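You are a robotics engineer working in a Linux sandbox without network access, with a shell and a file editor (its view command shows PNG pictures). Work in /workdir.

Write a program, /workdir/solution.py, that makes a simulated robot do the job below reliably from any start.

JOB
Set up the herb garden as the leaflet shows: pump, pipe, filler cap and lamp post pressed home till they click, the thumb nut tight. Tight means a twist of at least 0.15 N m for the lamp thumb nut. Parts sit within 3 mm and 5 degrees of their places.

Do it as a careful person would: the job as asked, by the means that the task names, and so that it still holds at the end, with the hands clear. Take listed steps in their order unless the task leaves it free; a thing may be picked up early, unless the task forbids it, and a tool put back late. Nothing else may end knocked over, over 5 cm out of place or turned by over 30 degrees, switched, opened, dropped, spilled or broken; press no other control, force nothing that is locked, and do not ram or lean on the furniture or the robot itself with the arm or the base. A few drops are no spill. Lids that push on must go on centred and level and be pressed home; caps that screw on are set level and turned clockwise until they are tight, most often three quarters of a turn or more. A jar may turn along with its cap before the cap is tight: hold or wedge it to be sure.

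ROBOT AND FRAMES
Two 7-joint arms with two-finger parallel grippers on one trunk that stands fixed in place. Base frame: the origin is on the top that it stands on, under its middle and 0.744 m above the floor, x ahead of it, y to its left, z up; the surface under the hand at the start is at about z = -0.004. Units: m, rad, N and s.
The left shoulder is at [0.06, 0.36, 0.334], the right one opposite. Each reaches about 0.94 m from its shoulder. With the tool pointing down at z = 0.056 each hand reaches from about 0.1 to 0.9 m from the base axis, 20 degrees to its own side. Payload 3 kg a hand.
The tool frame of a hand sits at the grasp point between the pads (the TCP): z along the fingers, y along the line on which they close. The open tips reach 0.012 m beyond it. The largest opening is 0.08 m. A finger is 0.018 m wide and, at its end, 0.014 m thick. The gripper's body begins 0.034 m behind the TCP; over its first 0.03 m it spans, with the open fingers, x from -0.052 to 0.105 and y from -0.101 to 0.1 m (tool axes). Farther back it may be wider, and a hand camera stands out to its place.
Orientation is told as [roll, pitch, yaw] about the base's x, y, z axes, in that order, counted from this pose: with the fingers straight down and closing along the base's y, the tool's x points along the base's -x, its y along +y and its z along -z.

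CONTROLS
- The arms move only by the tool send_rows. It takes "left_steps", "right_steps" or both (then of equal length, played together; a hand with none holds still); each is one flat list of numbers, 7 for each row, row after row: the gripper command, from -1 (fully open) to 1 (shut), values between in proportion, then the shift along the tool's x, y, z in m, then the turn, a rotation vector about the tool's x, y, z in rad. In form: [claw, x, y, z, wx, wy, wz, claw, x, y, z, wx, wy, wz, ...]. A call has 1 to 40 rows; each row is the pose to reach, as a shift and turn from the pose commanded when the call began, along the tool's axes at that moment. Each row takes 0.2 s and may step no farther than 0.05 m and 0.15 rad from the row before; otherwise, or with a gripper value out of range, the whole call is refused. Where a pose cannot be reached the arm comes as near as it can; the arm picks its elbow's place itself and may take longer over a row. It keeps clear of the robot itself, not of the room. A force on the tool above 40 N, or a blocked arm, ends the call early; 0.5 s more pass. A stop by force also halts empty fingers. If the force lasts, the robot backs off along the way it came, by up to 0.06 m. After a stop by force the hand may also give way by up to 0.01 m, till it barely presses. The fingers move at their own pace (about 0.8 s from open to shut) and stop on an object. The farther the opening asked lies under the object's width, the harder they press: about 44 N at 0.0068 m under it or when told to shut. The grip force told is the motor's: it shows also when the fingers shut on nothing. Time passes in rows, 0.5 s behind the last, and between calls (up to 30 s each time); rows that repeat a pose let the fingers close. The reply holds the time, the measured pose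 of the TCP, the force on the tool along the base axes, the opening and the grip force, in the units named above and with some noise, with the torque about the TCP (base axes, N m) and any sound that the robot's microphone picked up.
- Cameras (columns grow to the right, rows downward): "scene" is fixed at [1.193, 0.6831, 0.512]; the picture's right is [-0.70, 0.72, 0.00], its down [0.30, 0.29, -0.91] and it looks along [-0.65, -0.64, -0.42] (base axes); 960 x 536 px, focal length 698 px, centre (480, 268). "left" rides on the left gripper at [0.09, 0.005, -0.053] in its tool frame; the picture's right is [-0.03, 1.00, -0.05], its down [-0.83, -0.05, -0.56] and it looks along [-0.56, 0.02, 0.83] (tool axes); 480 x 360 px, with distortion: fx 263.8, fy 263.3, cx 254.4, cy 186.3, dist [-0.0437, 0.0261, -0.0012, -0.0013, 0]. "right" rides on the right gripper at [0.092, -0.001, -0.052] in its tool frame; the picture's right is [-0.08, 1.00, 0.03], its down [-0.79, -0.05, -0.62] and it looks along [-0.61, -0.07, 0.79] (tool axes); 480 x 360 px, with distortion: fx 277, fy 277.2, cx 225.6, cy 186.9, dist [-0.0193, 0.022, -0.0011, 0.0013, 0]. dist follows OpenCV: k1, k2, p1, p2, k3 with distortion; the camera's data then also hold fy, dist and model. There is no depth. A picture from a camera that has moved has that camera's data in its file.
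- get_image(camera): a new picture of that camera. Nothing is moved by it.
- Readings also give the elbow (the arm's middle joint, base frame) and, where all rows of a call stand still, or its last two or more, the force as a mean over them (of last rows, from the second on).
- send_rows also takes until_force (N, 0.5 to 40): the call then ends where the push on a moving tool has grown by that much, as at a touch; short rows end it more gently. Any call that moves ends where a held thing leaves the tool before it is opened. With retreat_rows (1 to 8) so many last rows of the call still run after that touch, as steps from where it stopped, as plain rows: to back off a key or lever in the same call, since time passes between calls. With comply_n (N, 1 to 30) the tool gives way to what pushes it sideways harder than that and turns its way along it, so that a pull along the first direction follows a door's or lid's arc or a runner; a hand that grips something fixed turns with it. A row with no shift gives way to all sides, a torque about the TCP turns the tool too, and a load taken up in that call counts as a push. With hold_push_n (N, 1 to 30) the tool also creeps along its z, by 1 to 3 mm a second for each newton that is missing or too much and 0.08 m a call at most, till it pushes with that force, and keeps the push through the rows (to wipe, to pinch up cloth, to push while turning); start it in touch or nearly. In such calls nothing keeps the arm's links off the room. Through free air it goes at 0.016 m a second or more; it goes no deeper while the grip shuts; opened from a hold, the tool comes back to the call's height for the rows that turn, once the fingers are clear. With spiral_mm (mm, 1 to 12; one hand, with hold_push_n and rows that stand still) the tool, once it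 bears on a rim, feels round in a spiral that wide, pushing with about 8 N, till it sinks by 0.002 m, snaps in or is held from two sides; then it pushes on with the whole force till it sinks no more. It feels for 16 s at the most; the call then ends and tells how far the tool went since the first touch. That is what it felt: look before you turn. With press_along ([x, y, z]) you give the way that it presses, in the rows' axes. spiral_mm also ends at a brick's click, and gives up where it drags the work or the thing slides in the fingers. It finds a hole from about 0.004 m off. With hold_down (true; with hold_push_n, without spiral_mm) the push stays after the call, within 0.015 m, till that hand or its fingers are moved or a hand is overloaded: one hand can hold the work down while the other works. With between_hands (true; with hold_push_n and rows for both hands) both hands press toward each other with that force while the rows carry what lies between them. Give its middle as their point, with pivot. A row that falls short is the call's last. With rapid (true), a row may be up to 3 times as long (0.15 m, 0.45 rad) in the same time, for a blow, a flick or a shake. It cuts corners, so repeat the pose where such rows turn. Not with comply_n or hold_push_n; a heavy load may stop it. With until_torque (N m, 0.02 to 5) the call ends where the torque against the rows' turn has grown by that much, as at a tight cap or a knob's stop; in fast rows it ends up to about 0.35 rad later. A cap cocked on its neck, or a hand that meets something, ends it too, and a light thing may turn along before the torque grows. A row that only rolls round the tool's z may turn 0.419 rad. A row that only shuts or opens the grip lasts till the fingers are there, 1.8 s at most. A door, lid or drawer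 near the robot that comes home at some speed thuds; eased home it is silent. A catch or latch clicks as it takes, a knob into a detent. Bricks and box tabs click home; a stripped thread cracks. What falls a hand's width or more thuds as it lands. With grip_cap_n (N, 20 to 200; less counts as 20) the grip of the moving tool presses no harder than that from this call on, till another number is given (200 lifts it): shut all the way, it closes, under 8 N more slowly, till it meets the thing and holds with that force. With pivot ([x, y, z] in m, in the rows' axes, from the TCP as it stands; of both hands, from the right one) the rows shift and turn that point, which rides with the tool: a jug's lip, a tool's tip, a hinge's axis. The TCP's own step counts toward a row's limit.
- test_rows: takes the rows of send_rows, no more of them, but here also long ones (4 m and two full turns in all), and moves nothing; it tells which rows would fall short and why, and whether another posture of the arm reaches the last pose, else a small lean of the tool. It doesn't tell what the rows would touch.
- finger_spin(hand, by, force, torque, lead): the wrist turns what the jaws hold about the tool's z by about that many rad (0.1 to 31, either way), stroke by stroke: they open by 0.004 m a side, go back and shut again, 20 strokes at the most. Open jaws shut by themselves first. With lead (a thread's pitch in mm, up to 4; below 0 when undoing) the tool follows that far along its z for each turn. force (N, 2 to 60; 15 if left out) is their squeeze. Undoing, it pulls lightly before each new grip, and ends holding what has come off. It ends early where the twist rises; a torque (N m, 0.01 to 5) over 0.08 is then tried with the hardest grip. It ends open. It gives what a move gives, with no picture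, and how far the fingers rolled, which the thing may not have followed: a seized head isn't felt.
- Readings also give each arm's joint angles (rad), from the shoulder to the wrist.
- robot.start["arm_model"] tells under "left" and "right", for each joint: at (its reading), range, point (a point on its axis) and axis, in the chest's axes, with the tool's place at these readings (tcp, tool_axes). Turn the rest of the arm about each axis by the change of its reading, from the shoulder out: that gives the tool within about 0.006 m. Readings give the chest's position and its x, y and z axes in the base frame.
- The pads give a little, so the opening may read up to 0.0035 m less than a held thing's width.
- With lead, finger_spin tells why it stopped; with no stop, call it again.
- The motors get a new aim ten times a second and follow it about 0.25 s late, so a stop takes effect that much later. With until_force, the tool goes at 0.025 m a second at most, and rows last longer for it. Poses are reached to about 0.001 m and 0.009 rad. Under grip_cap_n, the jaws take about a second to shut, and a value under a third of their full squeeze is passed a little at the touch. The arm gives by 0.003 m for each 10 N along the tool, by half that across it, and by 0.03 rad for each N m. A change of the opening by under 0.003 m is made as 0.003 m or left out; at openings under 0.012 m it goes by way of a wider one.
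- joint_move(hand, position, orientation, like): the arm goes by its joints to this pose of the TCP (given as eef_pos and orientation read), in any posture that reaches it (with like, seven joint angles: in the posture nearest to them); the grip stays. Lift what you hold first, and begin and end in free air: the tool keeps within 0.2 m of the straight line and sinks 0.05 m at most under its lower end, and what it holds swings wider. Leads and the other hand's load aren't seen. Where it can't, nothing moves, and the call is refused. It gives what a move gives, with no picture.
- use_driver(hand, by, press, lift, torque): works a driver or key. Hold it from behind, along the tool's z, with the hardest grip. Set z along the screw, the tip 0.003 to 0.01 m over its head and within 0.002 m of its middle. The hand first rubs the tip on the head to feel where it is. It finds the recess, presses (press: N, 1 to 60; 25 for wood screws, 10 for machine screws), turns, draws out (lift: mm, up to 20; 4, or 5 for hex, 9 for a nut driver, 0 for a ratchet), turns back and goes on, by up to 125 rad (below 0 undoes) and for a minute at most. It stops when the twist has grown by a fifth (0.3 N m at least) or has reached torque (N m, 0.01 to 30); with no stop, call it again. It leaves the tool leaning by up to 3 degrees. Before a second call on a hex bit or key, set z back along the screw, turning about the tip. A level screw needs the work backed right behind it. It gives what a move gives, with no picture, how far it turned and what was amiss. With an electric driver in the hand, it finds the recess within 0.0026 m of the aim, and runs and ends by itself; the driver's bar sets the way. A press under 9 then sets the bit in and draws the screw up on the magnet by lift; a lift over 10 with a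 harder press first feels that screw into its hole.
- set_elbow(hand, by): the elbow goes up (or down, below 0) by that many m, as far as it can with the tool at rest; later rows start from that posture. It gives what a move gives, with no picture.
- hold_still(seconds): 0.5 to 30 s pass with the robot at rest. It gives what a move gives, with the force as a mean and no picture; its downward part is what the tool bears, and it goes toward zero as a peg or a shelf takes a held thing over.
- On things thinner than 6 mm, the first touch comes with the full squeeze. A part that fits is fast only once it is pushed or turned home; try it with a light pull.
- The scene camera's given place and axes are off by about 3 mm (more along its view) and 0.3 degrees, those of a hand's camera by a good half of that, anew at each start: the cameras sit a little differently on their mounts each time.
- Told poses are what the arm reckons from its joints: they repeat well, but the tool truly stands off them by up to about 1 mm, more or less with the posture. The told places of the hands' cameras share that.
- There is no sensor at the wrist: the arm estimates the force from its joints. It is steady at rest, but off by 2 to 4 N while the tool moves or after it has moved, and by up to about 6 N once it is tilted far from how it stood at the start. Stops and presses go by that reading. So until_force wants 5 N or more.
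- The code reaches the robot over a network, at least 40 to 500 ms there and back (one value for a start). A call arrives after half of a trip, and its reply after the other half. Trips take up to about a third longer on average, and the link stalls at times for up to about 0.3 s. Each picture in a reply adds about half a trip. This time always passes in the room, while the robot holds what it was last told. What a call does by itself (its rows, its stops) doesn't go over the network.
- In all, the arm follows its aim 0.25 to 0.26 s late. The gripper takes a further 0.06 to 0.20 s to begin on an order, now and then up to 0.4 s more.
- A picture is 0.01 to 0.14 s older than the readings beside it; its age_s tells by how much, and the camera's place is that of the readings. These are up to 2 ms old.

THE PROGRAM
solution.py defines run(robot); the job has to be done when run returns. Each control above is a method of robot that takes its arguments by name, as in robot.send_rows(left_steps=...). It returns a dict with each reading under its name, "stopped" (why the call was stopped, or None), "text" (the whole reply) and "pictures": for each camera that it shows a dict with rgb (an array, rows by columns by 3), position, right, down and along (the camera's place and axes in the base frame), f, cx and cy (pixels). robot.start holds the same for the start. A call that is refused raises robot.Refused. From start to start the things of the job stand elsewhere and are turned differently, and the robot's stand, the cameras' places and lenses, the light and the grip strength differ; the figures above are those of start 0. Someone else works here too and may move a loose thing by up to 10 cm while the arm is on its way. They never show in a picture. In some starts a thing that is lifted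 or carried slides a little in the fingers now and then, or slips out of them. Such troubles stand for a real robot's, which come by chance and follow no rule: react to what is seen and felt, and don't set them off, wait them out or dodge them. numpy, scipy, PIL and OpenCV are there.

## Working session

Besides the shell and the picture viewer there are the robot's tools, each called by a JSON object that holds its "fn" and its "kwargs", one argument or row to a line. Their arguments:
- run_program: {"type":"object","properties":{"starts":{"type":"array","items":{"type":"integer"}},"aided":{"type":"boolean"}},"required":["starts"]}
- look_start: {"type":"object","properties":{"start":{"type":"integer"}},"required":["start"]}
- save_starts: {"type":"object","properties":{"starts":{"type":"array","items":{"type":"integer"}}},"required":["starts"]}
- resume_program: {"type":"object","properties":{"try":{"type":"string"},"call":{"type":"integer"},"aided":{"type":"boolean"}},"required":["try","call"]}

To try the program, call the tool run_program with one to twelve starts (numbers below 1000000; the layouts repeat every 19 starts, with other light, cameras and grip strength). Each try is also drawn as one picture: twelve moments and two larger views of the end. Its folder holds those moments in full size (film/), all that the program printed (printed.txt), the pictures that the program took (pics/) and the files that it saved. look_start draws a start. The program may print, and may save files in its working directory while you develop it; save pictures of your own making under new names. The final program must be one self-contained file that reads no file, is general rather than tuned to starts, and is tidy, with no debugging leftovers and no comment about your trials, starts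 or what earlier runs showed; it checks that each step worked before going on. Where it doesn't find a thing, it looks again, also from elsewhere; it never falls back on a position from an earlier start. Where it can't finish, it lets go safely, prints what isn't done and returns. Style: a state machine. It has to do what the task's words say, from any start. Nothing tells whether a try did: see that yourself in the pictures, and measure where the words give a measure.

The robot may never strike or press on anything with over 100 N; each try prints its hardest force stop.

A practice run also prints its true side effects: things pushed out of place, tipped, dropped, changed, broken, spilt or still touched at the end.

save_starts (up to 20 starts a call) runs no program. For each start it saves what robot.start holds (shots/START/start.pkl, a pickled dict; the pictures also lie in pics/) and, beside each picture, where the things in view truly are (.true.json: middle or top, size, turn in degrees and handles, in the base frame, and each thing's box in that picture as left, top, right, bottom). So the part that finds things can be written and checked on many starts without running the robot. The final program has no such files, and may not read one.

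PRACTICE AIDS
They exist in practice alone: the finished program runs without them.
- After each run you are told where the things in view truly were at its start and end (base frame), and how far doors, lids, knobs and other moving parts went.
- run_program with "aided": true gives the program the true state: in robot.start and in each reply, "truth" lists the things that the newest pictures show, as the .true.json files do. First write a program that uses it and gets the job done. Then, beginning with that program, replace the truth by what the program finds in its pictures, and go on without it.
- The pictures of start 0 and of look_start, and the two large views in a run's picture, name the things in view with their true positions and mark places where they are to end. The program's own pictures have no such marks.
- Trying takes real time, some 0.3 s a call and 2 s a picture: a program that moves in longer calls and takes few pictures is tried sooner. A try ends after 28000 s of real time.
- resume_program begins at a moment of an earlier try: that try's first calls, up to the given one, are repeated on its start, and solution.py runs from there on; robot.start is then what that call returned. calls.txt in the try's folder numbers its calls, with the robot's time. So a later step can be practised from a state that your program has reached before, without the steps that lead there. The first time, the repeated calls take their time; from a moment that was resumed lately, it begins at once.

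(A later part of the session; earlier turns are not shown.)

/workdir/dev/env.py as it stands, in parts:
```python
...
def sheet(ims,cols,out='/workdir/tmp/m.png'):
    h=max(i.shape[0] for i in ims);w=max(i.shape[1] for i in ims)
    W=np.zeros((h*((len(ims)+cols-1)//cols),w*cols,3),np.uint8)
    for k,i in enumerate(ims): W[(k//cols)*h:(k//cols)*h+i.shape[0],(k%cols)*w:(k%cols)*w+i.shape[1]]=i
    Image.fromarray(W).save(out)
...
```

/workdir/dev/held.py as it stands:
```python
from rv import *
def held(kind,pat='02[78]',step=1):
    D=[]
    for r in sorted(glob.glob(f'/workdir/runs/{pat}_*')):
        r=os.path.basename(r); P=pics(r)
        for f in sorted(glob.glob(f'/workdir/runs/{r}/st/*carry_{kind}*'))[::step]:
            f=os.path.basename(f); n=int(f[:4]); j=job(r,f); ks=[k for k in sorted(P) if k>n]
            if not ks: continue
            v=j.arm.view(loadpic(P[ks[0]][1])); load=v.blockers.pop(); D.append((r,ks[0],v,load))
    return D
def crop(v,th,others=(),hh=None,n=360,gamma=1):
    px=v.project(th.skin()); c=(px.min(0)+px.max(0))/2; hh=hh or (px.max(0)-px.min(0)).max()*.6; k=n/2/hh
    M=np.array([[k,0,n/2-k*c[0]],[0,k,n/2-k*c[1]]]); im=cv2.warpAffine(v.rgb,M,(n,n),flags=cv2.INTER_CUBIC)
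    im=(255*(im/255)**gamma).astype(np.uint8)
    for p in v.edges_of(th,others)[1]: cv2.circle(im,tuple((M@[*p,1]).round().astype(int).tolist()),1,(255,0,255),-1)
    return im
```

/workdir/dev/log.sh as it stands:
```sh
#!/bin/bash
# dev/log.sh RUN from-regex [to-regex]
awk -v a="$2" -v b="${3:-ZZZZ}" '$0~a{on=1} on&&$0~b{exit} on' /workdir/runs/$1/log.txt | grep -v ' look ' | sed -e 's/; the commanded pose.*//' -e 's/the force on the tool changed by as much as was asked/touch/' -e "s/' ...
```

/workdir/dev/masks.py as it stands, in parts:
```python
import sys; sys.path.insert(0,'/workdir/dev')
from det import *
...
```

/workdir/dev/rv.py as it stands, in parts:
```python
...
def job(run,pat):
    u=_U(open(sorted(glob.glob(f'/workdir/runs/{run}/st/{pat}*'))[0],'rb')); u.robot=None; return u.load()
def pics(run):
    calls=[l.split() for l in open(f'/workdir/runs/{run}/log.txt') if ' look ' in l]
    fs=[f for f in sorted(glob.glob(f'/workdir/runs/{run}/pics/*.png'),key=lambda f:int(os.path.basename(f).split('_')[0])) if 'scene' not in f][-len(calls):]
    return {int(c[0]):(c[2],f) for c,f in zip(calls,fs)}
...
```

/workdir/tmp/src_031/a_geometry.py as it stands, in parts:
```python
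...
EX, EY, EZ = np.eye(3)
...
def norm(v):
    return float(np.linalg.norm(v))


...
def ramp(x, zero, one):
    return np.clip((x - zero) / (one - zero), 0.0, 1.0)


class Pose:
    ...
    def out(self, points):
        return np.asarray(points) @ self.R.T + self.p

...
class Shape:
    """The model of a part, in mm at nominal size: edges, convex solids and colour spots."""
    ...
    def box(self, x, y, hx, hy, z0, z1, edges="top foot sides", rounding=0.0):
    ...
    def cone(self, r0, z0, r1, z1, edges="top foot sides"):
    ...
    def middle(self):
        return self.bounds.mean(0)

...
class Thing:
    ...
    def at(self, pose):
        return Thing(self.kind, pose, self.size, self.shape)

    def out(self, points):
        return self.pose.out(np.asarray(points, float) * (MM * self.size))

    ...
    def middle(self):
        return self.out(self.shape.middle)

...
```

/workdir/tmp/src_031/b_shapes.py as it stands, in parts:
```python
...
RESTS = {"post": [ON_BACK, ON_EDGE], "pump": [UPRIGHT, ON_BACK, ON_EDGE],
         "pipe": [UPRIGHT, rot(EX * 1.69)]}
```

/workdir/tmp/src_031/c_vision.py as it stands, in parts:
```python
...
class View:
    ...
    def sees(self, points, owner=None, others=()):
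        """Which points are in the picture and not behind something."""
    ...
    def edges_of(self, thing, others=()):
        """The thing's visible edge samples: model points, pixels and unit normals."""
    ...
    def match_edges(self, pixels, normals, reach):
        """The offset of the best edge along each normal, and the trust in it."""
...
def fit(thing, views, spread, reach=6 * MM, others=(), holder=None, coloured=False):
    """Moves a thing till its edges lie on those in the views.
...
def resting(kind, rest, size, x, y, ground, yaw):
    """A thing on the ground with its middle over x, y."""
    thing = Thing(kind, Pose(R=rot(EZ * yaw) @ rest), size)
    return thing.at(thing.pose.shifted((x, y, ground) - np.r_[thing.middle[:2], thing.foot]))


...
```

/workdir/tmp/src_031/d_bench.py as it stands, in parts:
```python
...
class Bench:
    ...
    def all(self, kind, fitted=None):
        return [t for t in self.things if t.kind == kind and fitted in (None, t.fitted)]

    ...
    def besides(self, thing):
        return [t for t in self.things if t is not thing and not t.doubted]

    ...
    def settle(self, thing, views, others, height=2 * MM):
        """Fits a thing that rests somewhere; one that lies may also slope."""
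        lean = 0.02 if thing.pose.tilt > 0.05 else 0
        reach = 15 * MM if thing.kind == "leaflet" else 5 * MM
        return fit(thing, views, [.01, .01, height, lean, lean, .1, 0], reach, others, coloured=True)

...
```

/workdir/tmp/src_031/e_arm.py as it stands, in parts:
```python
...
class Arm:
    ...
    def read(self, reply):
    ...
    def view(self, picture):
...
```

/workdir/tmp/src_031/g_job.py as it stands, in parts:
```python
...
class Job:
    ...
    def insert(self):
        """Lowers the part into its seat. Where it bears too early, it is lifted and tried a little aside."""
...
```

View /workdir/tmp/m.png

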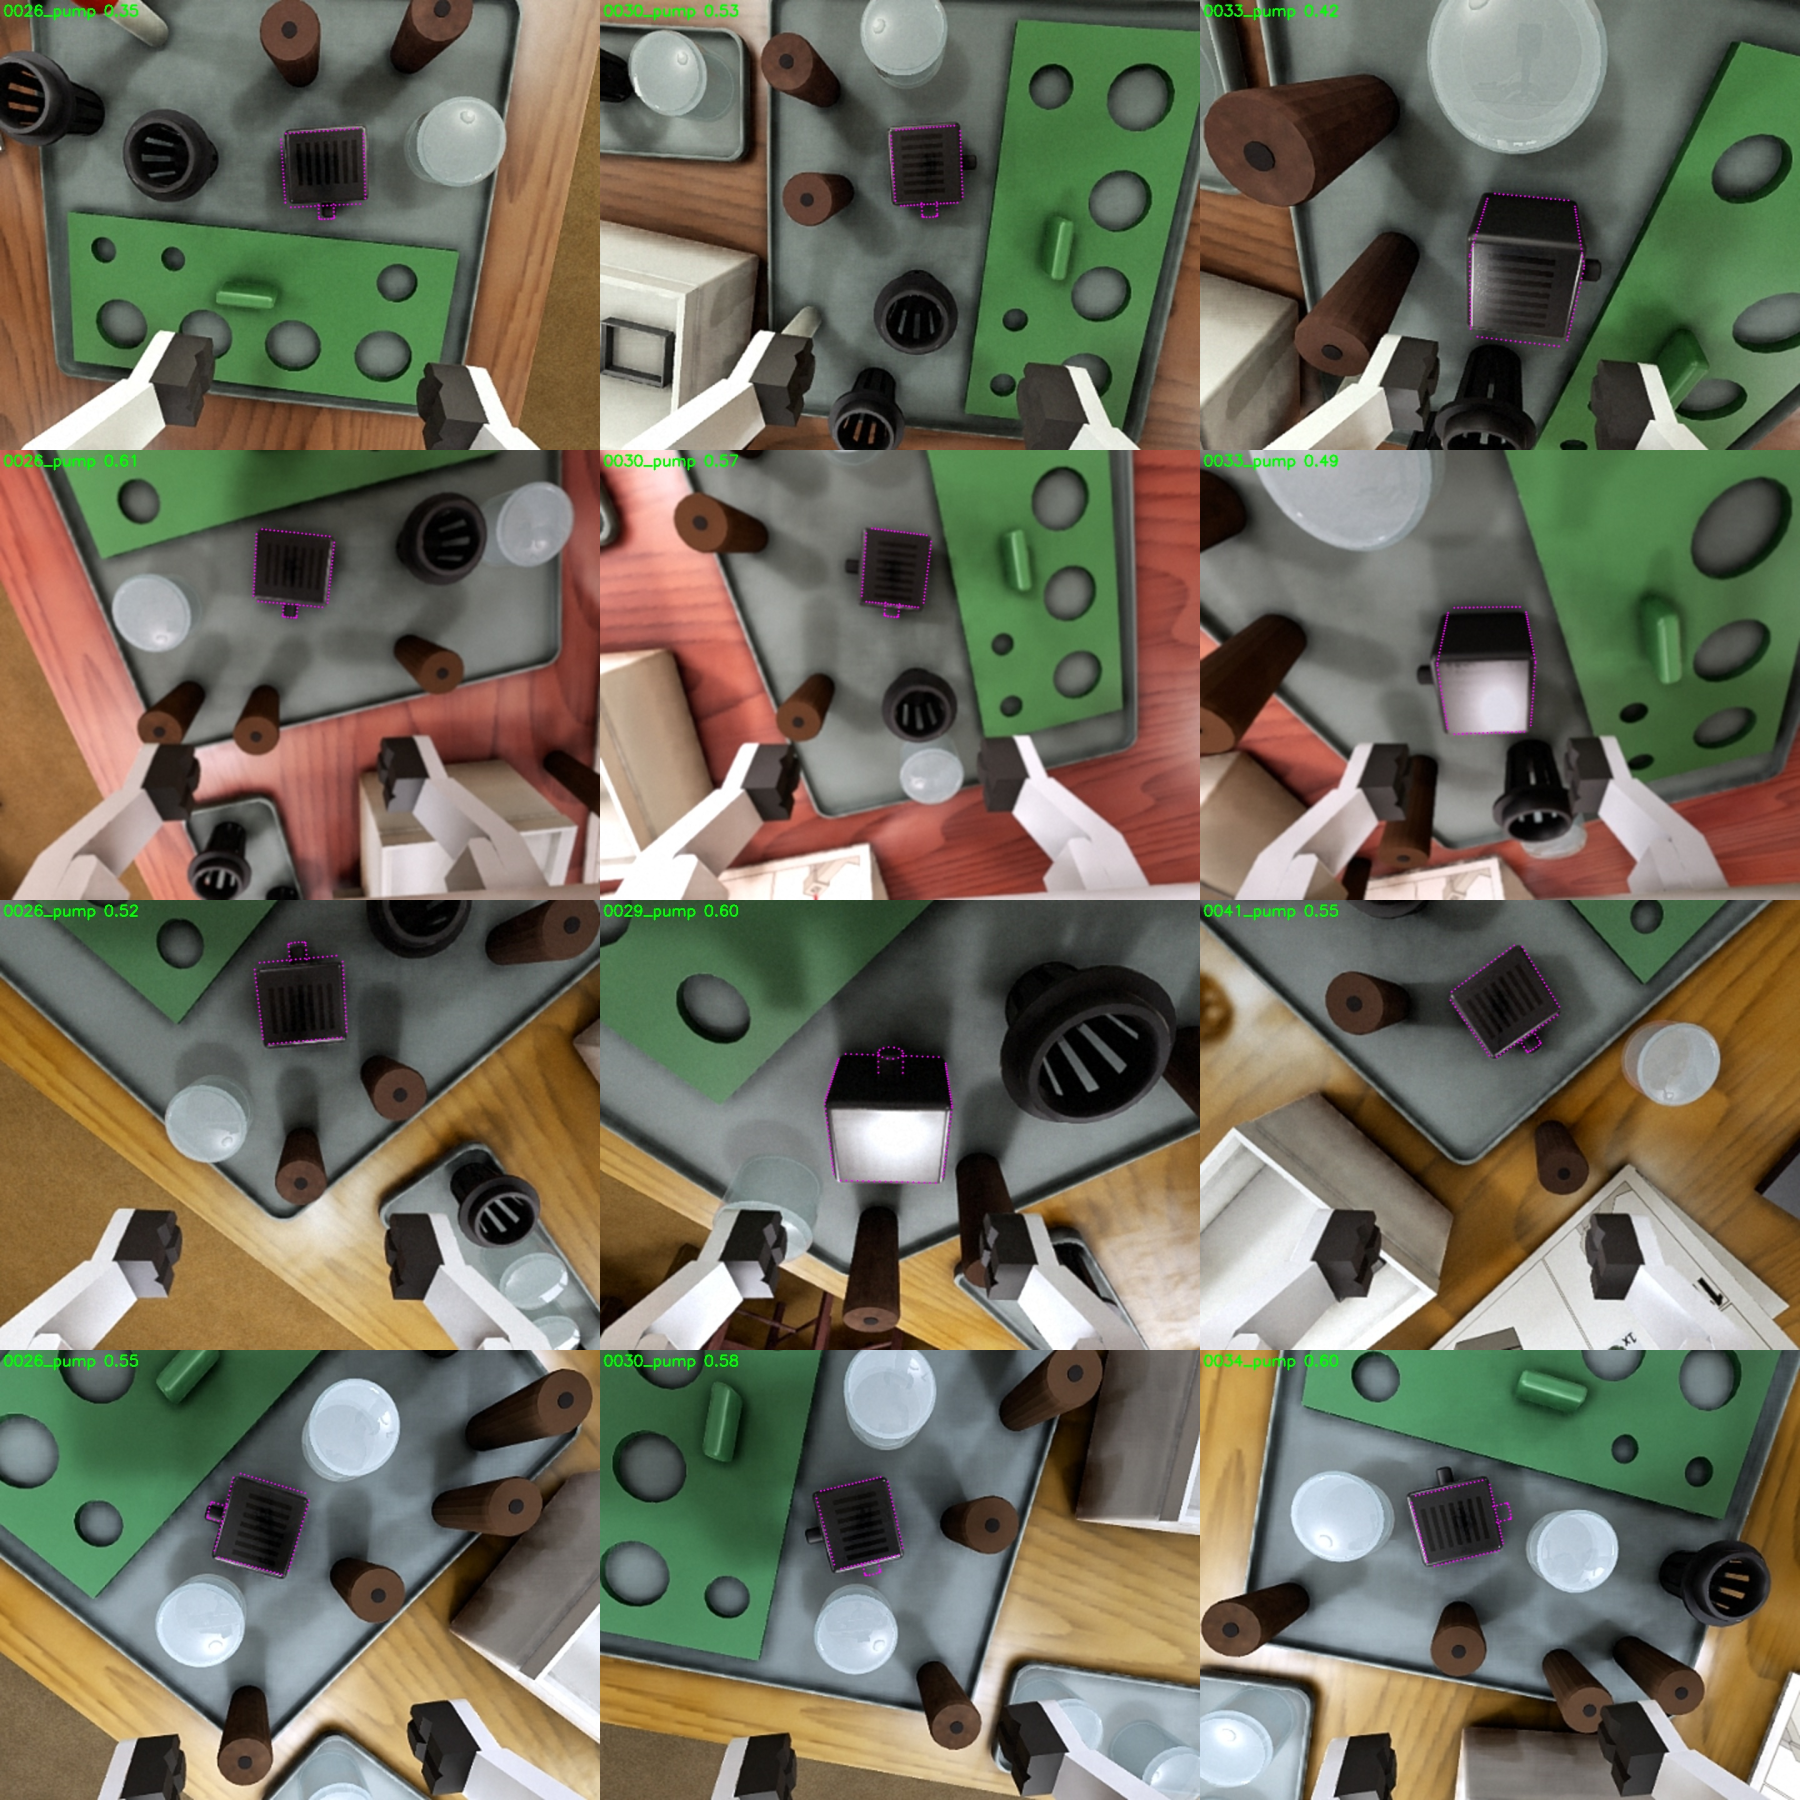

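```bash
cd /workdir && cat > tmp/t.py <<'E'
import sys; sys.path.insert(0,'/workdir/dev')
from held import *
ims=[]
def parts(th,v,others):
    local,px,n=v.edges_of(th,others); gap,trust=v.match_edges(px,n,2.0); m=ramp(trust,.05,.35)*np.exp(-.5*(gap/1.1)**2); t=local[:,2]>th.shape.tip
    return f'{m[~t].mean():.2f}/{m[t].mean() if t.any() else 0:.2f}({t.sum()})'
for r,n in (('031_start52',26),('031_start56',26),('031_start54',26),('031_start67',26)):
    j=job(r,'0022_app'); b=j.bench; v=view(r,n,j,60); th=j.part; o=b.besides(th)
    th=b.settle(th,[v],o,.0003)
    x,y=th.middle[:2]; level=th.pose.R[:,0 if abs(th.pose.R[2,2])>.7 else 2]; yaws=math.atan2(level[1],level[0])+np.arange(4)*math.pi/2
    H=[(i,k,b.settle(resting('pump',rest,b.size,x,y,th.foot,yaw),[v],o)) for i,rest in enumerate(RESTS['pump']) for k,yaw in enumerate(yaws)]
    H.sort(key=lambda h:-h[2].score)
    print(r,f'foot {(th.foot-b.table)*1e3:.1f}',*[f'| r{i}y{k} {h.score:.2f} {parts(h,v,o)} f{(h.foot-b.table)*1e3:.1f}' for i,k,h in H[:5]])
    ims+=[crop(v,h,o,55,360,.7) for _,_,h in H[:5]]
sheet(ims,5)
E
dev/py tmp/t.py
```

```text
031_start52 foot 3.1 | r2y0 0.51 0.77/0.07(15) f4.2 | r2y2 0.49 0.77/0.00(17) f4.2 | r1y1 0.47 0.60/0.30(16) f-0.1 | r1y0 0.45 0.64/0.17(16) f2.1 | r0y1 0.44 0.62/0.16(14) f5.6
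031_start56 foot 2.1 | r2y2 0.63 0.92/0.18(17) f0.8 | r1y1 0.61 0.70/0.58(16) f1.1 | r2y0 0.59 0.92/0.04(15) f0.8 | r2y1 0.49 0.50/0.60(17) f0.7 | r0y1 0.47 0.72/0.05(14) f1.0
031_start54 foot 2.9 | r1y1 0.53 0.69/0.33(16) f1.9 | r0y1 0.52 0.80/0.06(14) f1.0 | r0y3 0.52 0.80/0.06(14) f1.0 | r1y3 0.48 0.69/0.14(16) f1.9 | r2y2 0.47 0.71/0.08(15) f2.0
031_start67 foot 1.6 | r2y2 0.61 0.93/0.07(15) f3.8 | r2y0 0.59 0.93/0.01(17) f3.8 | r1y1 0.57 0.73/0.39(16) f1.5 | r1y3 0.49 0.74/0.08(16) f1.8 | r2y1 0.47 0.57/0.37(17) f0.7
```

View /workdir/tmp/m.png

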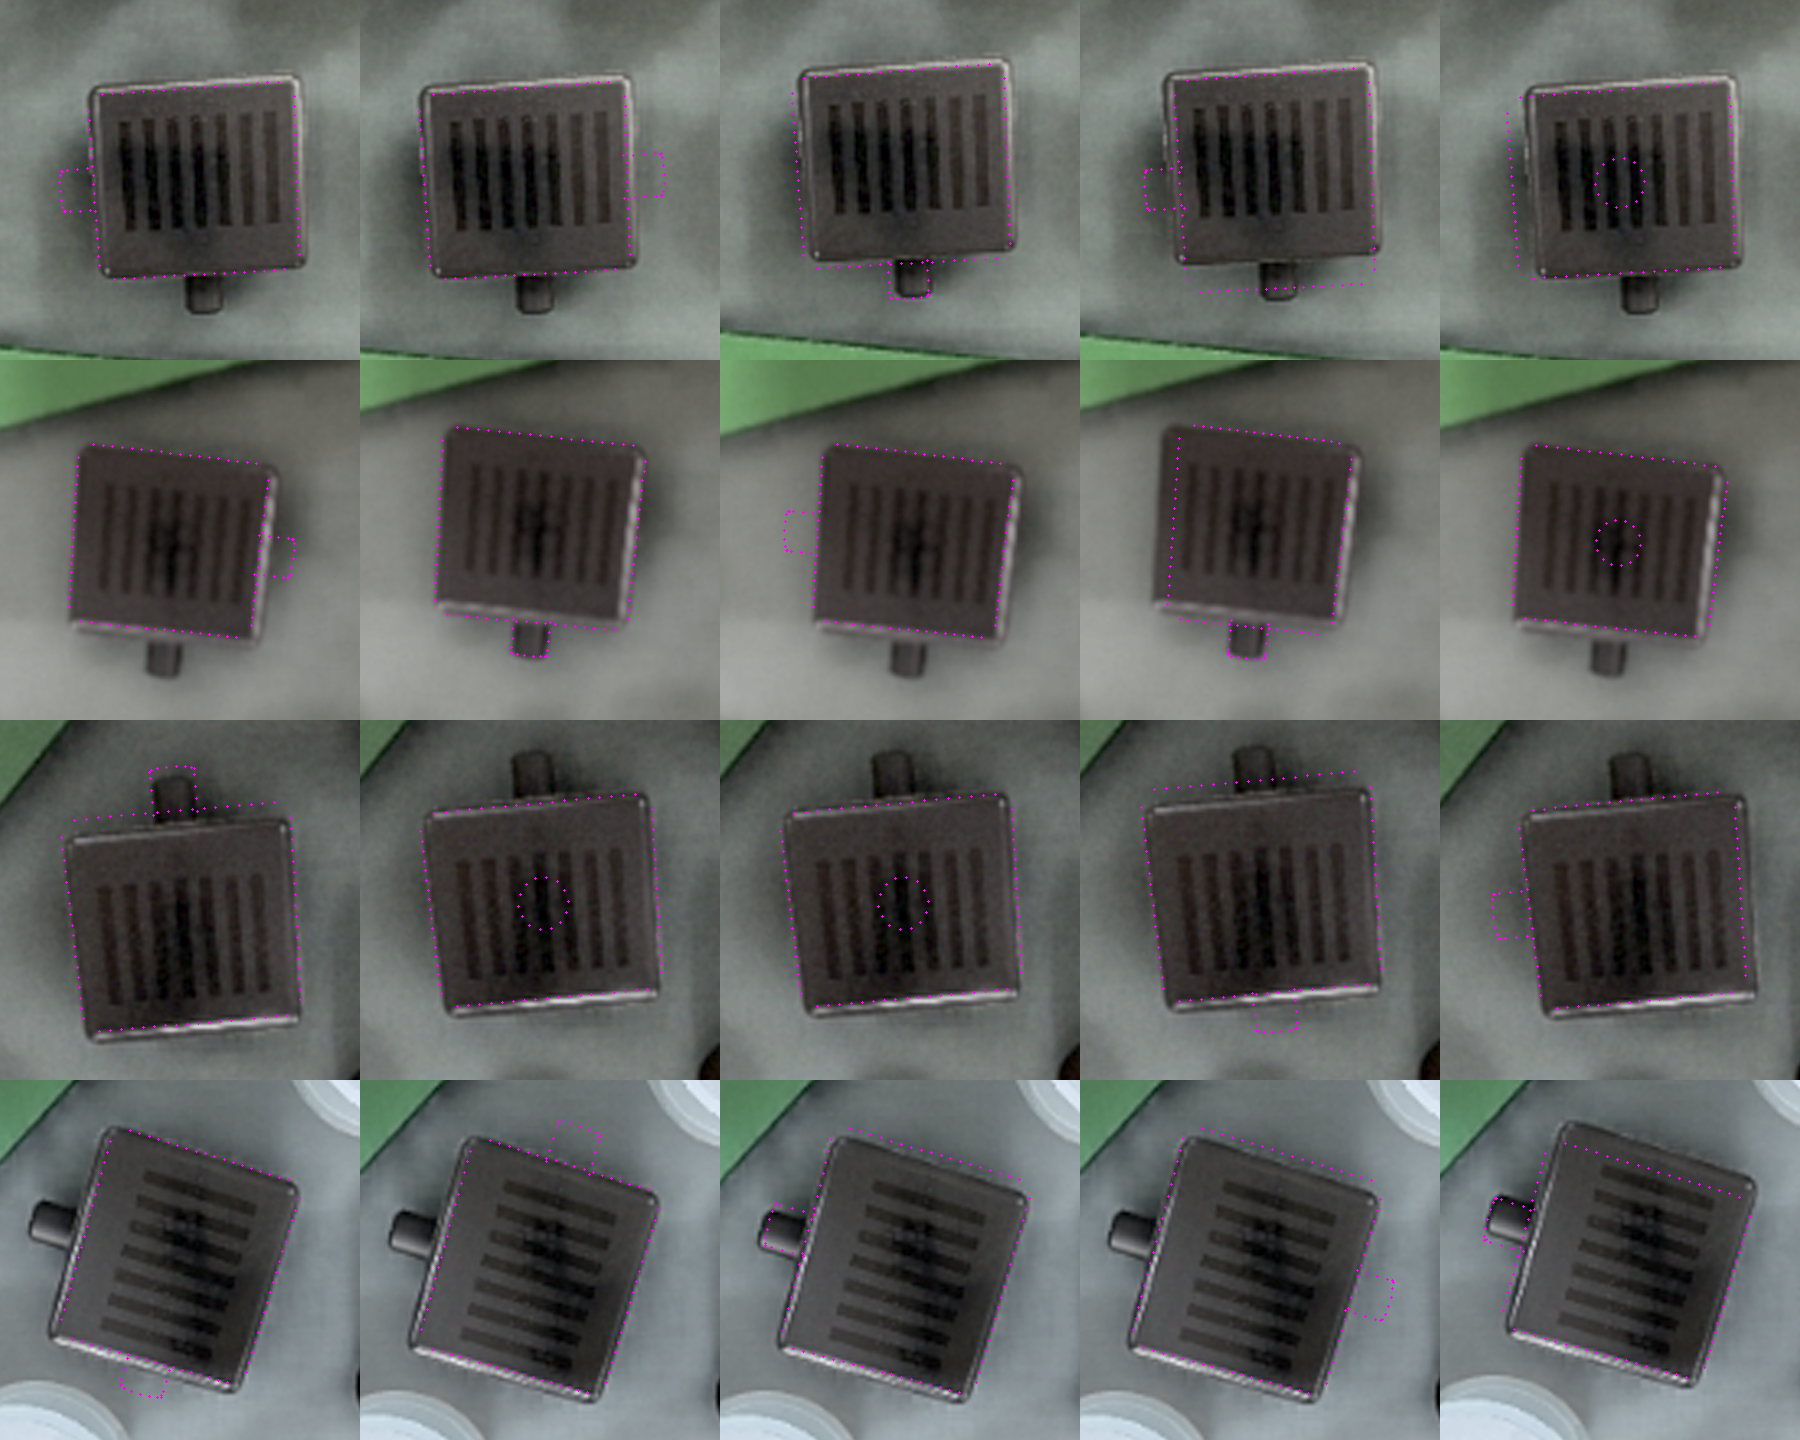

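```bash
cd /workdir && cat > tmp/t.py <<'E'
import sys; sys.path.insert(0,'/workdir/dev')
from held import *
def mk(hx,hy,H,ro,r,top):
    s=Shape(); s.box(0,0,hx,hy,40.6-H,40.6,"outline",ro); s.cone(r,40.6,r,top,"top sides"); s.tip=40.6; s.middle=EZ*20.3; return s
ims=[]
for r,ns in (('031_start52',(26,30,33)),('031_start56',(26,30,33)),('031_start54',(26,29)),('031_start67',(26,30,34,37))):
    j=job(r,'0022_app'); b=j.bench; V=[view(r,n,j,60) for n in ns]; th=j.part; o=b.besides(th)
    S=[v for v in (view(r,n,j,80) for n in pics(r) if n<23 and pics(r)[n][0]=='right') if v.sees(th.middle[None]).all()]
    th.shape=mk(22.2,18.2,38.5,2,4.3,50)
    th=b.settle(th,V+S,o,.003); th=b.settle(th,V+S,o,.003)
    print(r,len(S),f'{th.score:.2f} foot {(th.foot-b.table)*1e3:.1f} size {b.size:.3f} table {b.table*1e3:.1f}')
    ims+=[crop(v,th,o,None,360,.6) for v in (V+S+S)[:5]]
sheet(ims,5)
E
dev/py tmp/t.py
```

```text
031_start52 3 0.40 foot 4.0 size 1.039 table -3.6
031_start56 3 0.37 foot 1.9 size 0.995 table -2.9
031_start54 3 0.40 foot 2.6 size 0.958 table -8.2
031_start67 3 0.35 foot 2.3 size 1.042 table -3.3
```

View /workdir/tmp/m.png

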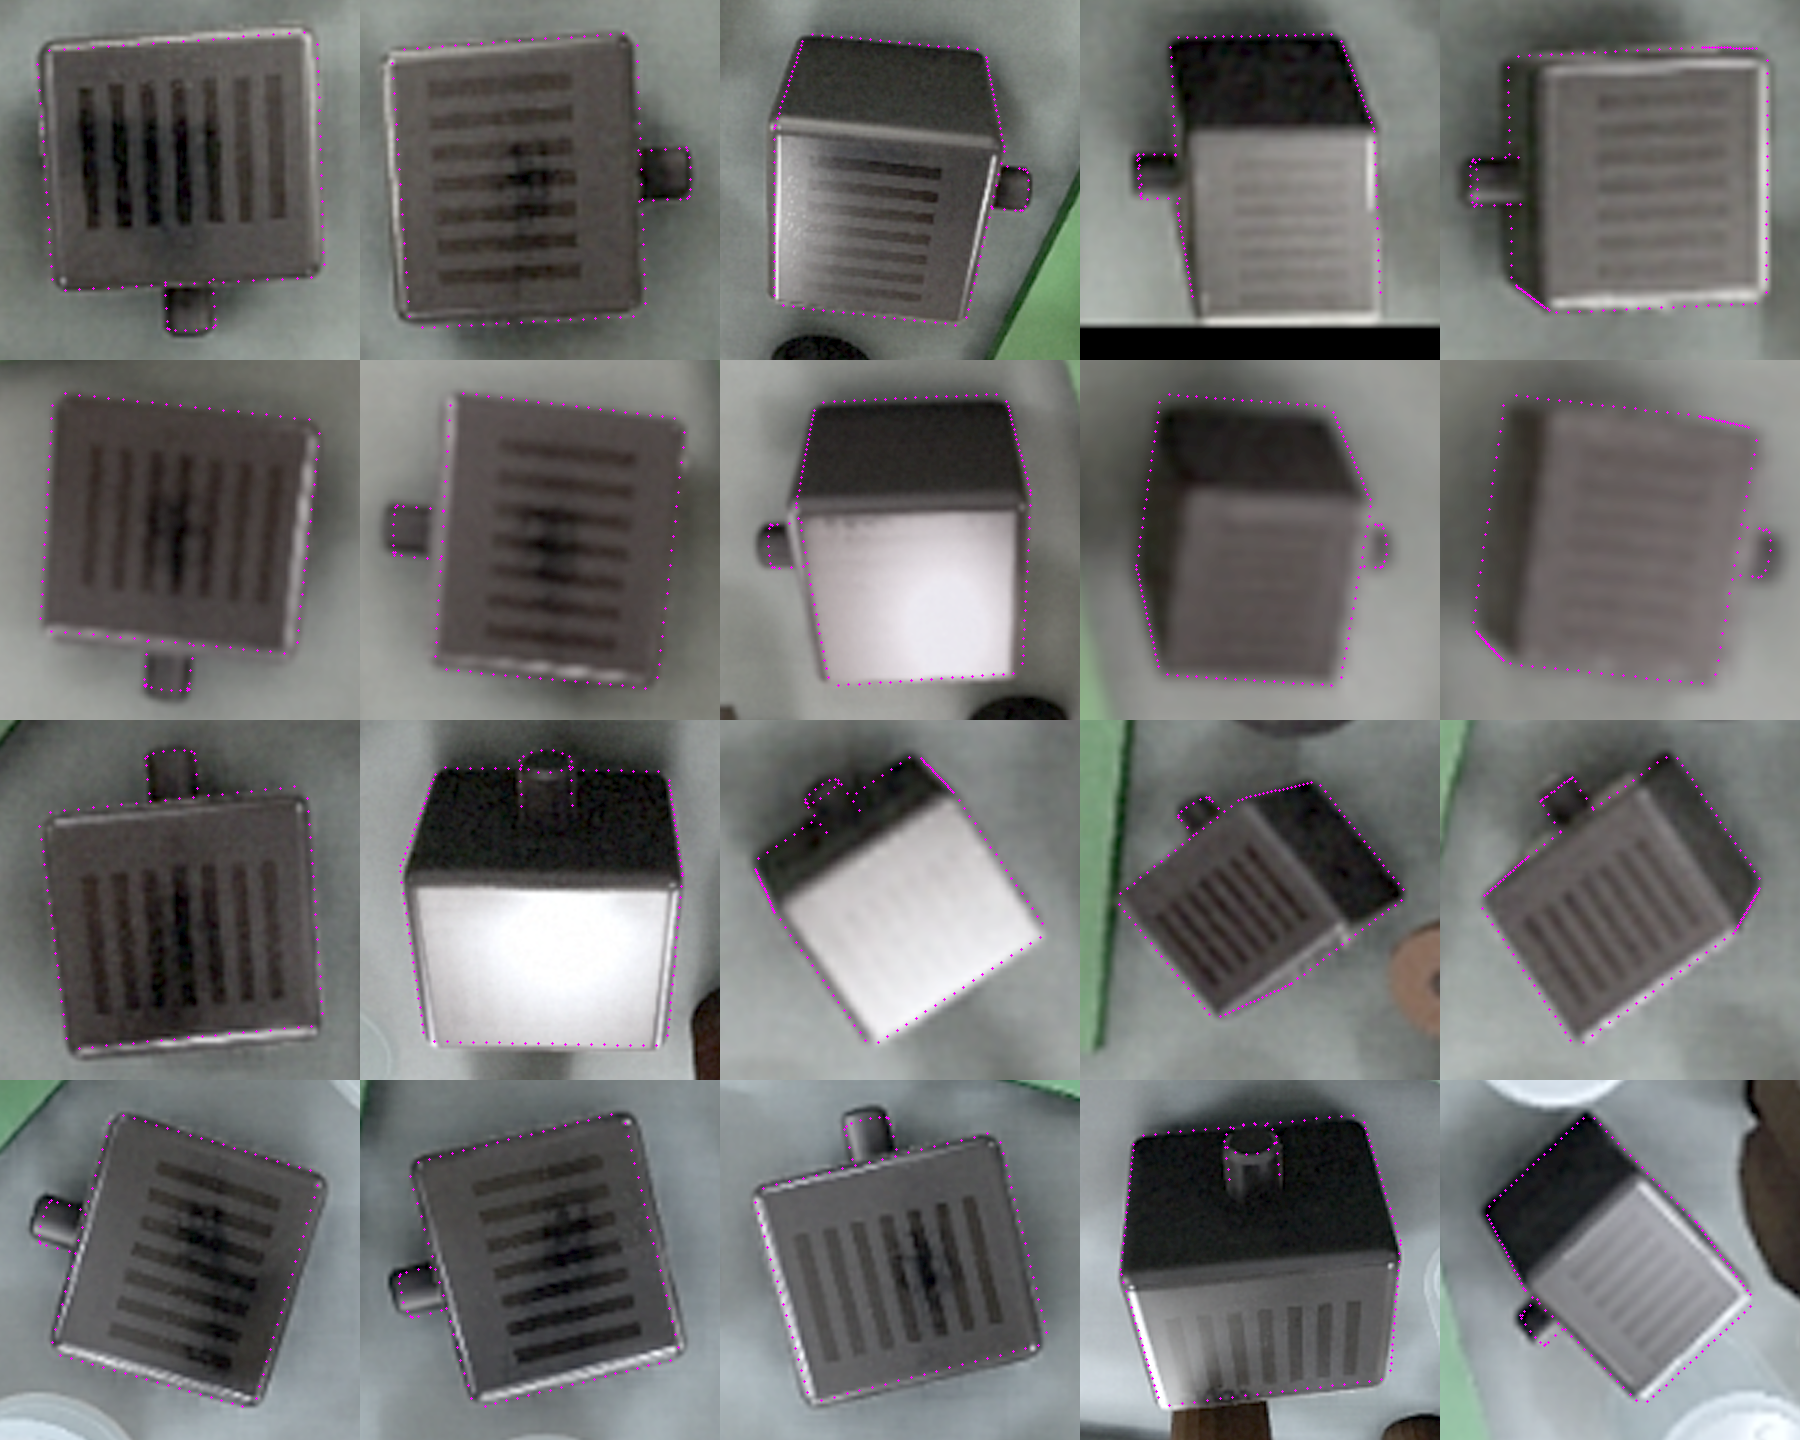

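```bash
cd /workdir && cat > tmp/t.py <<'E'
import sys; sys.path.insert(0,'/workdir/dev')
from held import *
def mk(hx,hy,H,ro,r,top):
    s=Shape(); s.box(0,0,hx,hy,40.6-H,40.6,"outline",ro); s.cone(r,40.6,r,top,"top sides"); s.tip=40.6; s.middle=EZ*20.3; return s
D=[]
for r,ns in (('031_start52',(26,30,33)),('031_start56',(26,30,33)),('031_start54',(26,29)),('031_start67',(26,30,34,37)),('031_start61',(26,29)),('031_start21',(26,29)),('031_start22',(26,29)),('031_start24',(26,29))):
    j=job(r,'002?_app'); b=j.bench; P=pics(r); ns=[n for n in sorted(P) if n>23][:len(ns)]; V=[view(r,n,j,60) for n in ns]; th=j.part; o=b.besides(th)
    S=[v for v in (view(r,n,j,80) for n in P if n<23 and P[n][0]==P[ns[0]][0]) if v.sees(th.middle[None]).all()]
    th.shape=mk(22.2,18.2,38.5,2,4.3,50)
    th=b.settle(th,V+S,o,.003); th=b.settle(th,V+S,o,.003); o=[t for t in o if norm(t.middle-th.middle)<.12]
    D+=[(th,[v],o) for v in V]
def sc(p):
    s=mk(*p); out=[]
    for th,V,o in D:
        t=th.at(th.pose); t.shape=s; out.append(fit(t,V,[.001,.001,.0003,0,0,.02,0],.0015,o).score)
    return np.mean(out)
p=np.array([22.2,18.2,38.5,2,4.2,50.4]); best=sc(p); print(sc([22.4,18.4,40.6,3,4.6,50]),best)
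for it in range(2):
    for i,st in enumerate([.2,.2,.3,.7,.12,.25]):
        for sg in (1,-1):
            while True:
                q=p.copy(); q[i]+=sg*st; s=sc(q)
                if s>best: best,p=s,q
                else: break
    print(p,best,flush=True)
E
time dev/py tmp/t.py; for s in 21 22 24 61 52; do dev/log.sh 031_start$s '^GRASP pump' '^CHOOSE deck' | grep -E 'seated|heard|uf: 22|grip_cap|touch' | cut -c1-130; echo; done
```

```text
0.6289125007694664 0.6184962077595481
[22.   18.   38.5   2.    4.2  50.65] 0.6259461809855449
[22.   18.   38.5   2.    4.2  50.65] 0.6259461809855449
  32 t80 L n9 {uf: 6} p(659.6,187.4,48.5) F(1,0,3) w23.0 g0.1 >> stopped in row 9: touch
  34 t83 L n2 {grip_cap_n: 200} p(659.4,187.4,49.4) F(1,0,1) w7.7 g34
    seated(474.5,-170.3,53.4) polar(-0.91,0.67,0.05,-0.00,0.00,-1.49) seat(473.4,-170.2,1.3)
  42 t99 L n7 {uf: 6} p(474.5,-170.5,55.5) F(1,1,3) w7.7 g33 >> stopped in row 5: touch
  43 t102 L n21 {uf: 22} p(474.2,-170.2,53.5) F(1,0,3) w7.7 g34 >> heard: snap stopped in row 12: touch
  56 t123 L n2 {grip_cap_n: 200} p(595.0,146.6,10.8) F(1,0,2) w17.2 g34
  66 t142 R n2 {grip_cap_n: 200} p(520.9,-19.8,360.9) F(-0,2,2) w10.1 g34
    seated(473.6,-170.7,79.6) polar(0.43,0.45,0.08,-0.00,-0.00,1.88) seat(473.5,-170.6,40.2)
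  76 t164 R n6 {uf: 6} p(473.8,-170.2,81.6) F(-1,0,1) w10.1 g34 >> stopped in row 3: touch
  77 t167 R n22 {uf: 22} p(473.9,-170.3,79.0) F(-1,-1,1) w10.1 g34 >> heard: snap stopped in row 12: touch

  33 t67 L n2 {grip_cap_n: 200} p(599.9,273.7,51.2) F(0,-0,-0) w8.0 g41
    seated(376.2,-80.5,54.6) polar(-0.95,0.54,0.05,0.00,-0.00,-0.98) seat(375.9,-80.5,2.5)
  41 t79 L n7 {uf: 6} p(377.0,-80.9,57.4) F(-0,-0,1) w8.0 g41 >> stopped in row 4: touch
  42 t81 L n21 {uf: 22} p(377.1,-80.8,57.6) F(0,-0,1) w8.0 g41 >> stopped in row 10: touch
  43 t84 L n26 {uf: 30} p(376.5,-80.7,55.9) F(-2,2,1) w8.0 g41 >> heard: snap stopped in row 12: touch
  56 t100 L n2 {grip_cap_n: 200} p(556.4,223.6,13.5) F(0,-0,0) w17.7 g41
  66 t117 R n2 {grip_cap_n: 200} p(520.2,-20.7,358.6) F(3,3,0) w10.4 g41
    seated(376.4,-80.5,82.6) polar(0.72,0.42,0.08,-0.00,-0.00,1.80) seat(375.8,-80.6,42.5)
  76 t134 R n6 {uf: 6} p(376.3,-80.9,84.9) F(-0,2,0) w10.4 g41 >> stopped in row 3: touch
  77 t137 R n22 {uf: 22} p(376.7,-80.8,83.2) F(1,2,-0) w10.4 g41 >> heard: snap stopped in row 11: touch

  33 t70 L n2 {grip_cap_n: 200} p(493.5,333.6,50.2) F(-2,-1,4) w7.9 g40
    seated(433.4,-62.0,54.6) polar(-0.85,0.56,0.05,0.00,-0.00,-0.89) seat(433.4,-62.0,1.8)
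  41 t83 L n7 {uf: 6} p(433.7,-62.4,56.6) F(-0,-2,0) w7.9 g40 >> stopped in row 4: touch
  42 t86 L n22 {uf: 22} p(433.3,-62.3,55.3) F(-1,-1,-3) w7.9 g40 >> heard: snap stopped in row 12: touch
  55 t104 L n2 {grip_cap_n: 200} p(504.0,440.3,17.1) F(-1,-3,0) w17.8 g40
  58 t114 L n17 {uf: 6} p(473.6,295.7,17.0) F(-1,-2,-1) w17.8 g40 >> stopped in row 17: touch
  75 t144 R n2 {grip_cap_n: 200} p(472.7,296.6,11.6) F(0,-0,-0) w18.0 g40
  85 t161 L n2 {grip_cap_n: 200} p(519.7,18.6,359.6) F(-0,2,-2) w10.4 g40
    seated(433.3,-62.2,82.1) polar(-0.85,0.56,0.08,0.00,-0.00,-0.90) seat(433.2,-62.1,42.1)
  95 t179 L n6 {uf: 6} p(433.8,-62.3,84.0) F(-2,-0,1) w10.4 g40 >> stopped in row 4: touch
  96 t182 L n22 {uf: 22} p(433.3,-62.5,82.7) F(-2,-1,-0) w10.4 g40 >> heard: snap stopped in row 12: touch

  33 t82 L n2 {grip_cap_n: 200} p(619.5,229.9,48.1) F(0,-1,3) w7.6 g30
    seated(363.2,-65.4,51.9) polar(-0.95,0.52,0.05,-0.00,0.00,-1.68) seat(363.7,-65.5,1.6)
  41 t98 L n7 {uf: 6} p(363.9,-65.6,53.9) F(1,-0,0) w7.6 g31 >> stopped in row 4: touch
  42 t101 L n22 {uf: 22} p(363.7,-65.6,53.6) F(0,1,6) w7.6 g30 >> stopped in row 10: touch
  43 t105 L n26 {uf: 30} p(363.1,-65.0,52.7) F(-1,2,1) w7.6 g30 >> heard: snap stopped in row 13: touch
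  55 t124 L n9 {uf: 6} p(766.1,279.9,11.8) F(0,-0,0) w56.6 g0 >> stopped in row 9: touch
  91 t180 L n9 {uf: 6} p(766.0,278.9,11.1) F(0,-1,1) w56.6 g0.2 >> stopped in row 9: touch
  93 t184 L n2 {grip_cap_n: 200} p(766.5,278.7,12.2) F(1,-1,-0) w42.6 g30
  96 t195 L n17 {uf: 6} p(600.8,203.8,16.0) F(0,0,1) w42.6 g30 >> stopped in row 15: touch
  108 t215 L n2 {grip_cap_n: 200} p(583.7,199.2,11.2) F(0,1,-1) w16.8 g31
  119 t237 R n2 {grip_cap_n: 200} p(520.1,-20.8,360.8) F(3,-0,-1) w9.8 g30
    seated(363.1,-64.6,79.0) polar(0.77,0.42,0.08,-0.00,-0.00,1.30) seat(363.2,-64.6,39.5)
  129 t258 R n6 {uf: 6} p(363.2,-64.6,80.9) F(-1,4,1) w9.8 g30 >> stopped in row 3: touch
  130 t261 R n22 {uf: 22} p(363.4,-65.0,79.2) F(-1,-0,1) w9.8 g30 >> heard: snap stopped in row 11: touch

  35 t75 R n9 {uf: 6} p(648.9,-329.6,37.0) F(-1,2,-0) w44.8 g0.1 >> stopped in row 9: touch
  76 t132 R n2 {grip_cap_n: 200} p(645.9,-327.8,23.1) F(0,0,0) w46.6 g25
  77 t133 R n2 {grip_cap_n: 200} p(645.9,-327.9,23.1) F(0,-0,0) w46.6 g25
  87 t151 L n2 {grip_cap_n: 200} p(520.2,13.8,363.6) F(-1,0,0) w8.8 g25
    seated(480.4,-111.2,60.2) polar(-0.84,0.63,0.06,-0.00,0.00,-1.61) seat(480.4,-111.2,5.0)
  97 t170 L n7 {uf: 6} p(480.3,-111.4,62.3) F(1,0,4) w8.8 g25 >> stopped in row 4: touch
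  98 t172 L n21 {uf: 22} p(480.1,-111.3,61.1) F(1,-0,4) w8.8 g25 >> heard: snap stopped in row 11: touch
  111 t189 L n2 {grip_cap_n: 200} p(643.9,198.7,15.3) F(-1,-1,3) w11.2 g25
  114 t203 L n17 {uf: 6} p(629.6,255.8,15.5) F(-1,-1,2) w11.2 g25 >> stopped in row 16: touch
  127 t220 L n2 {grip_cap_n: 200} p(609.3,241.1,17.3) F(-0,-0,0) w19.1 g25
  137 t238 R n2 {grip_cap_n: 200} p(519.9,-21.7,360.0) F(1,1,0) w11.3 g25
    seated(480.0,-112.1,89.6) polar(0.53,0.49,0.09,-0.00,-0.00,1.71) seat(479.4,-111.9,47.5)
  147 t255 R n6 {uf: 6} p(480.3,-112.1,91.9) F(-0,1,1) w11.3 g25 >> stopped in row 3: touch
  148 t258 R n22 {uf: 22} p(480.8,-112.3,90.2) F(0,1,-0) w11.3 g25 >> heard: snap stopped in row 12: touch

real	0m9.736s
user	0m9.800s
sys	0m0.084s
```

```bash
cd /workdir && python3 - <<'E'
s=open('tmp/t.py').read().split('def sc(p)')[0]
s+='''
def sc(p,ims=None):
    s=mk(*p); out=[]
    for th,V,o in D:
        t=th.at(th.pose); t.shape=s; t=fit(t,V,[.001,.001,.0003,0,0,.02,0],.0015,o); out.append(t.score)
        if ims is not None: ims.append(crop(V[0],t,o,None,400,.6))
    return np.array(out)
print(sc([22.4,18.4,40.6,3,4.6,50])); ims=[]; print(sc([22,18,38.5,2,4.3,50.5],ims)); sheet(ims[-8:],4)
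'''
open('tmp/t.py','w').write(s)
E
dev/py tmp/t.py
```

```text
[0.58 0.62 0.65 0.51 0.51 0.65 0.58 0.55 0.66 0.66 0.64 0.62 0.65 0.62 0.68 0.77 0.64 0.61 0.67 0.72]
[0.6  0.61 0.59 0.58 0.54 0.5  0.66 0.59 0.57 0.66 0.64 0.52 0.67 0.62 0.64 0.75 0.72 0.63 0.67 0.7 ]
```

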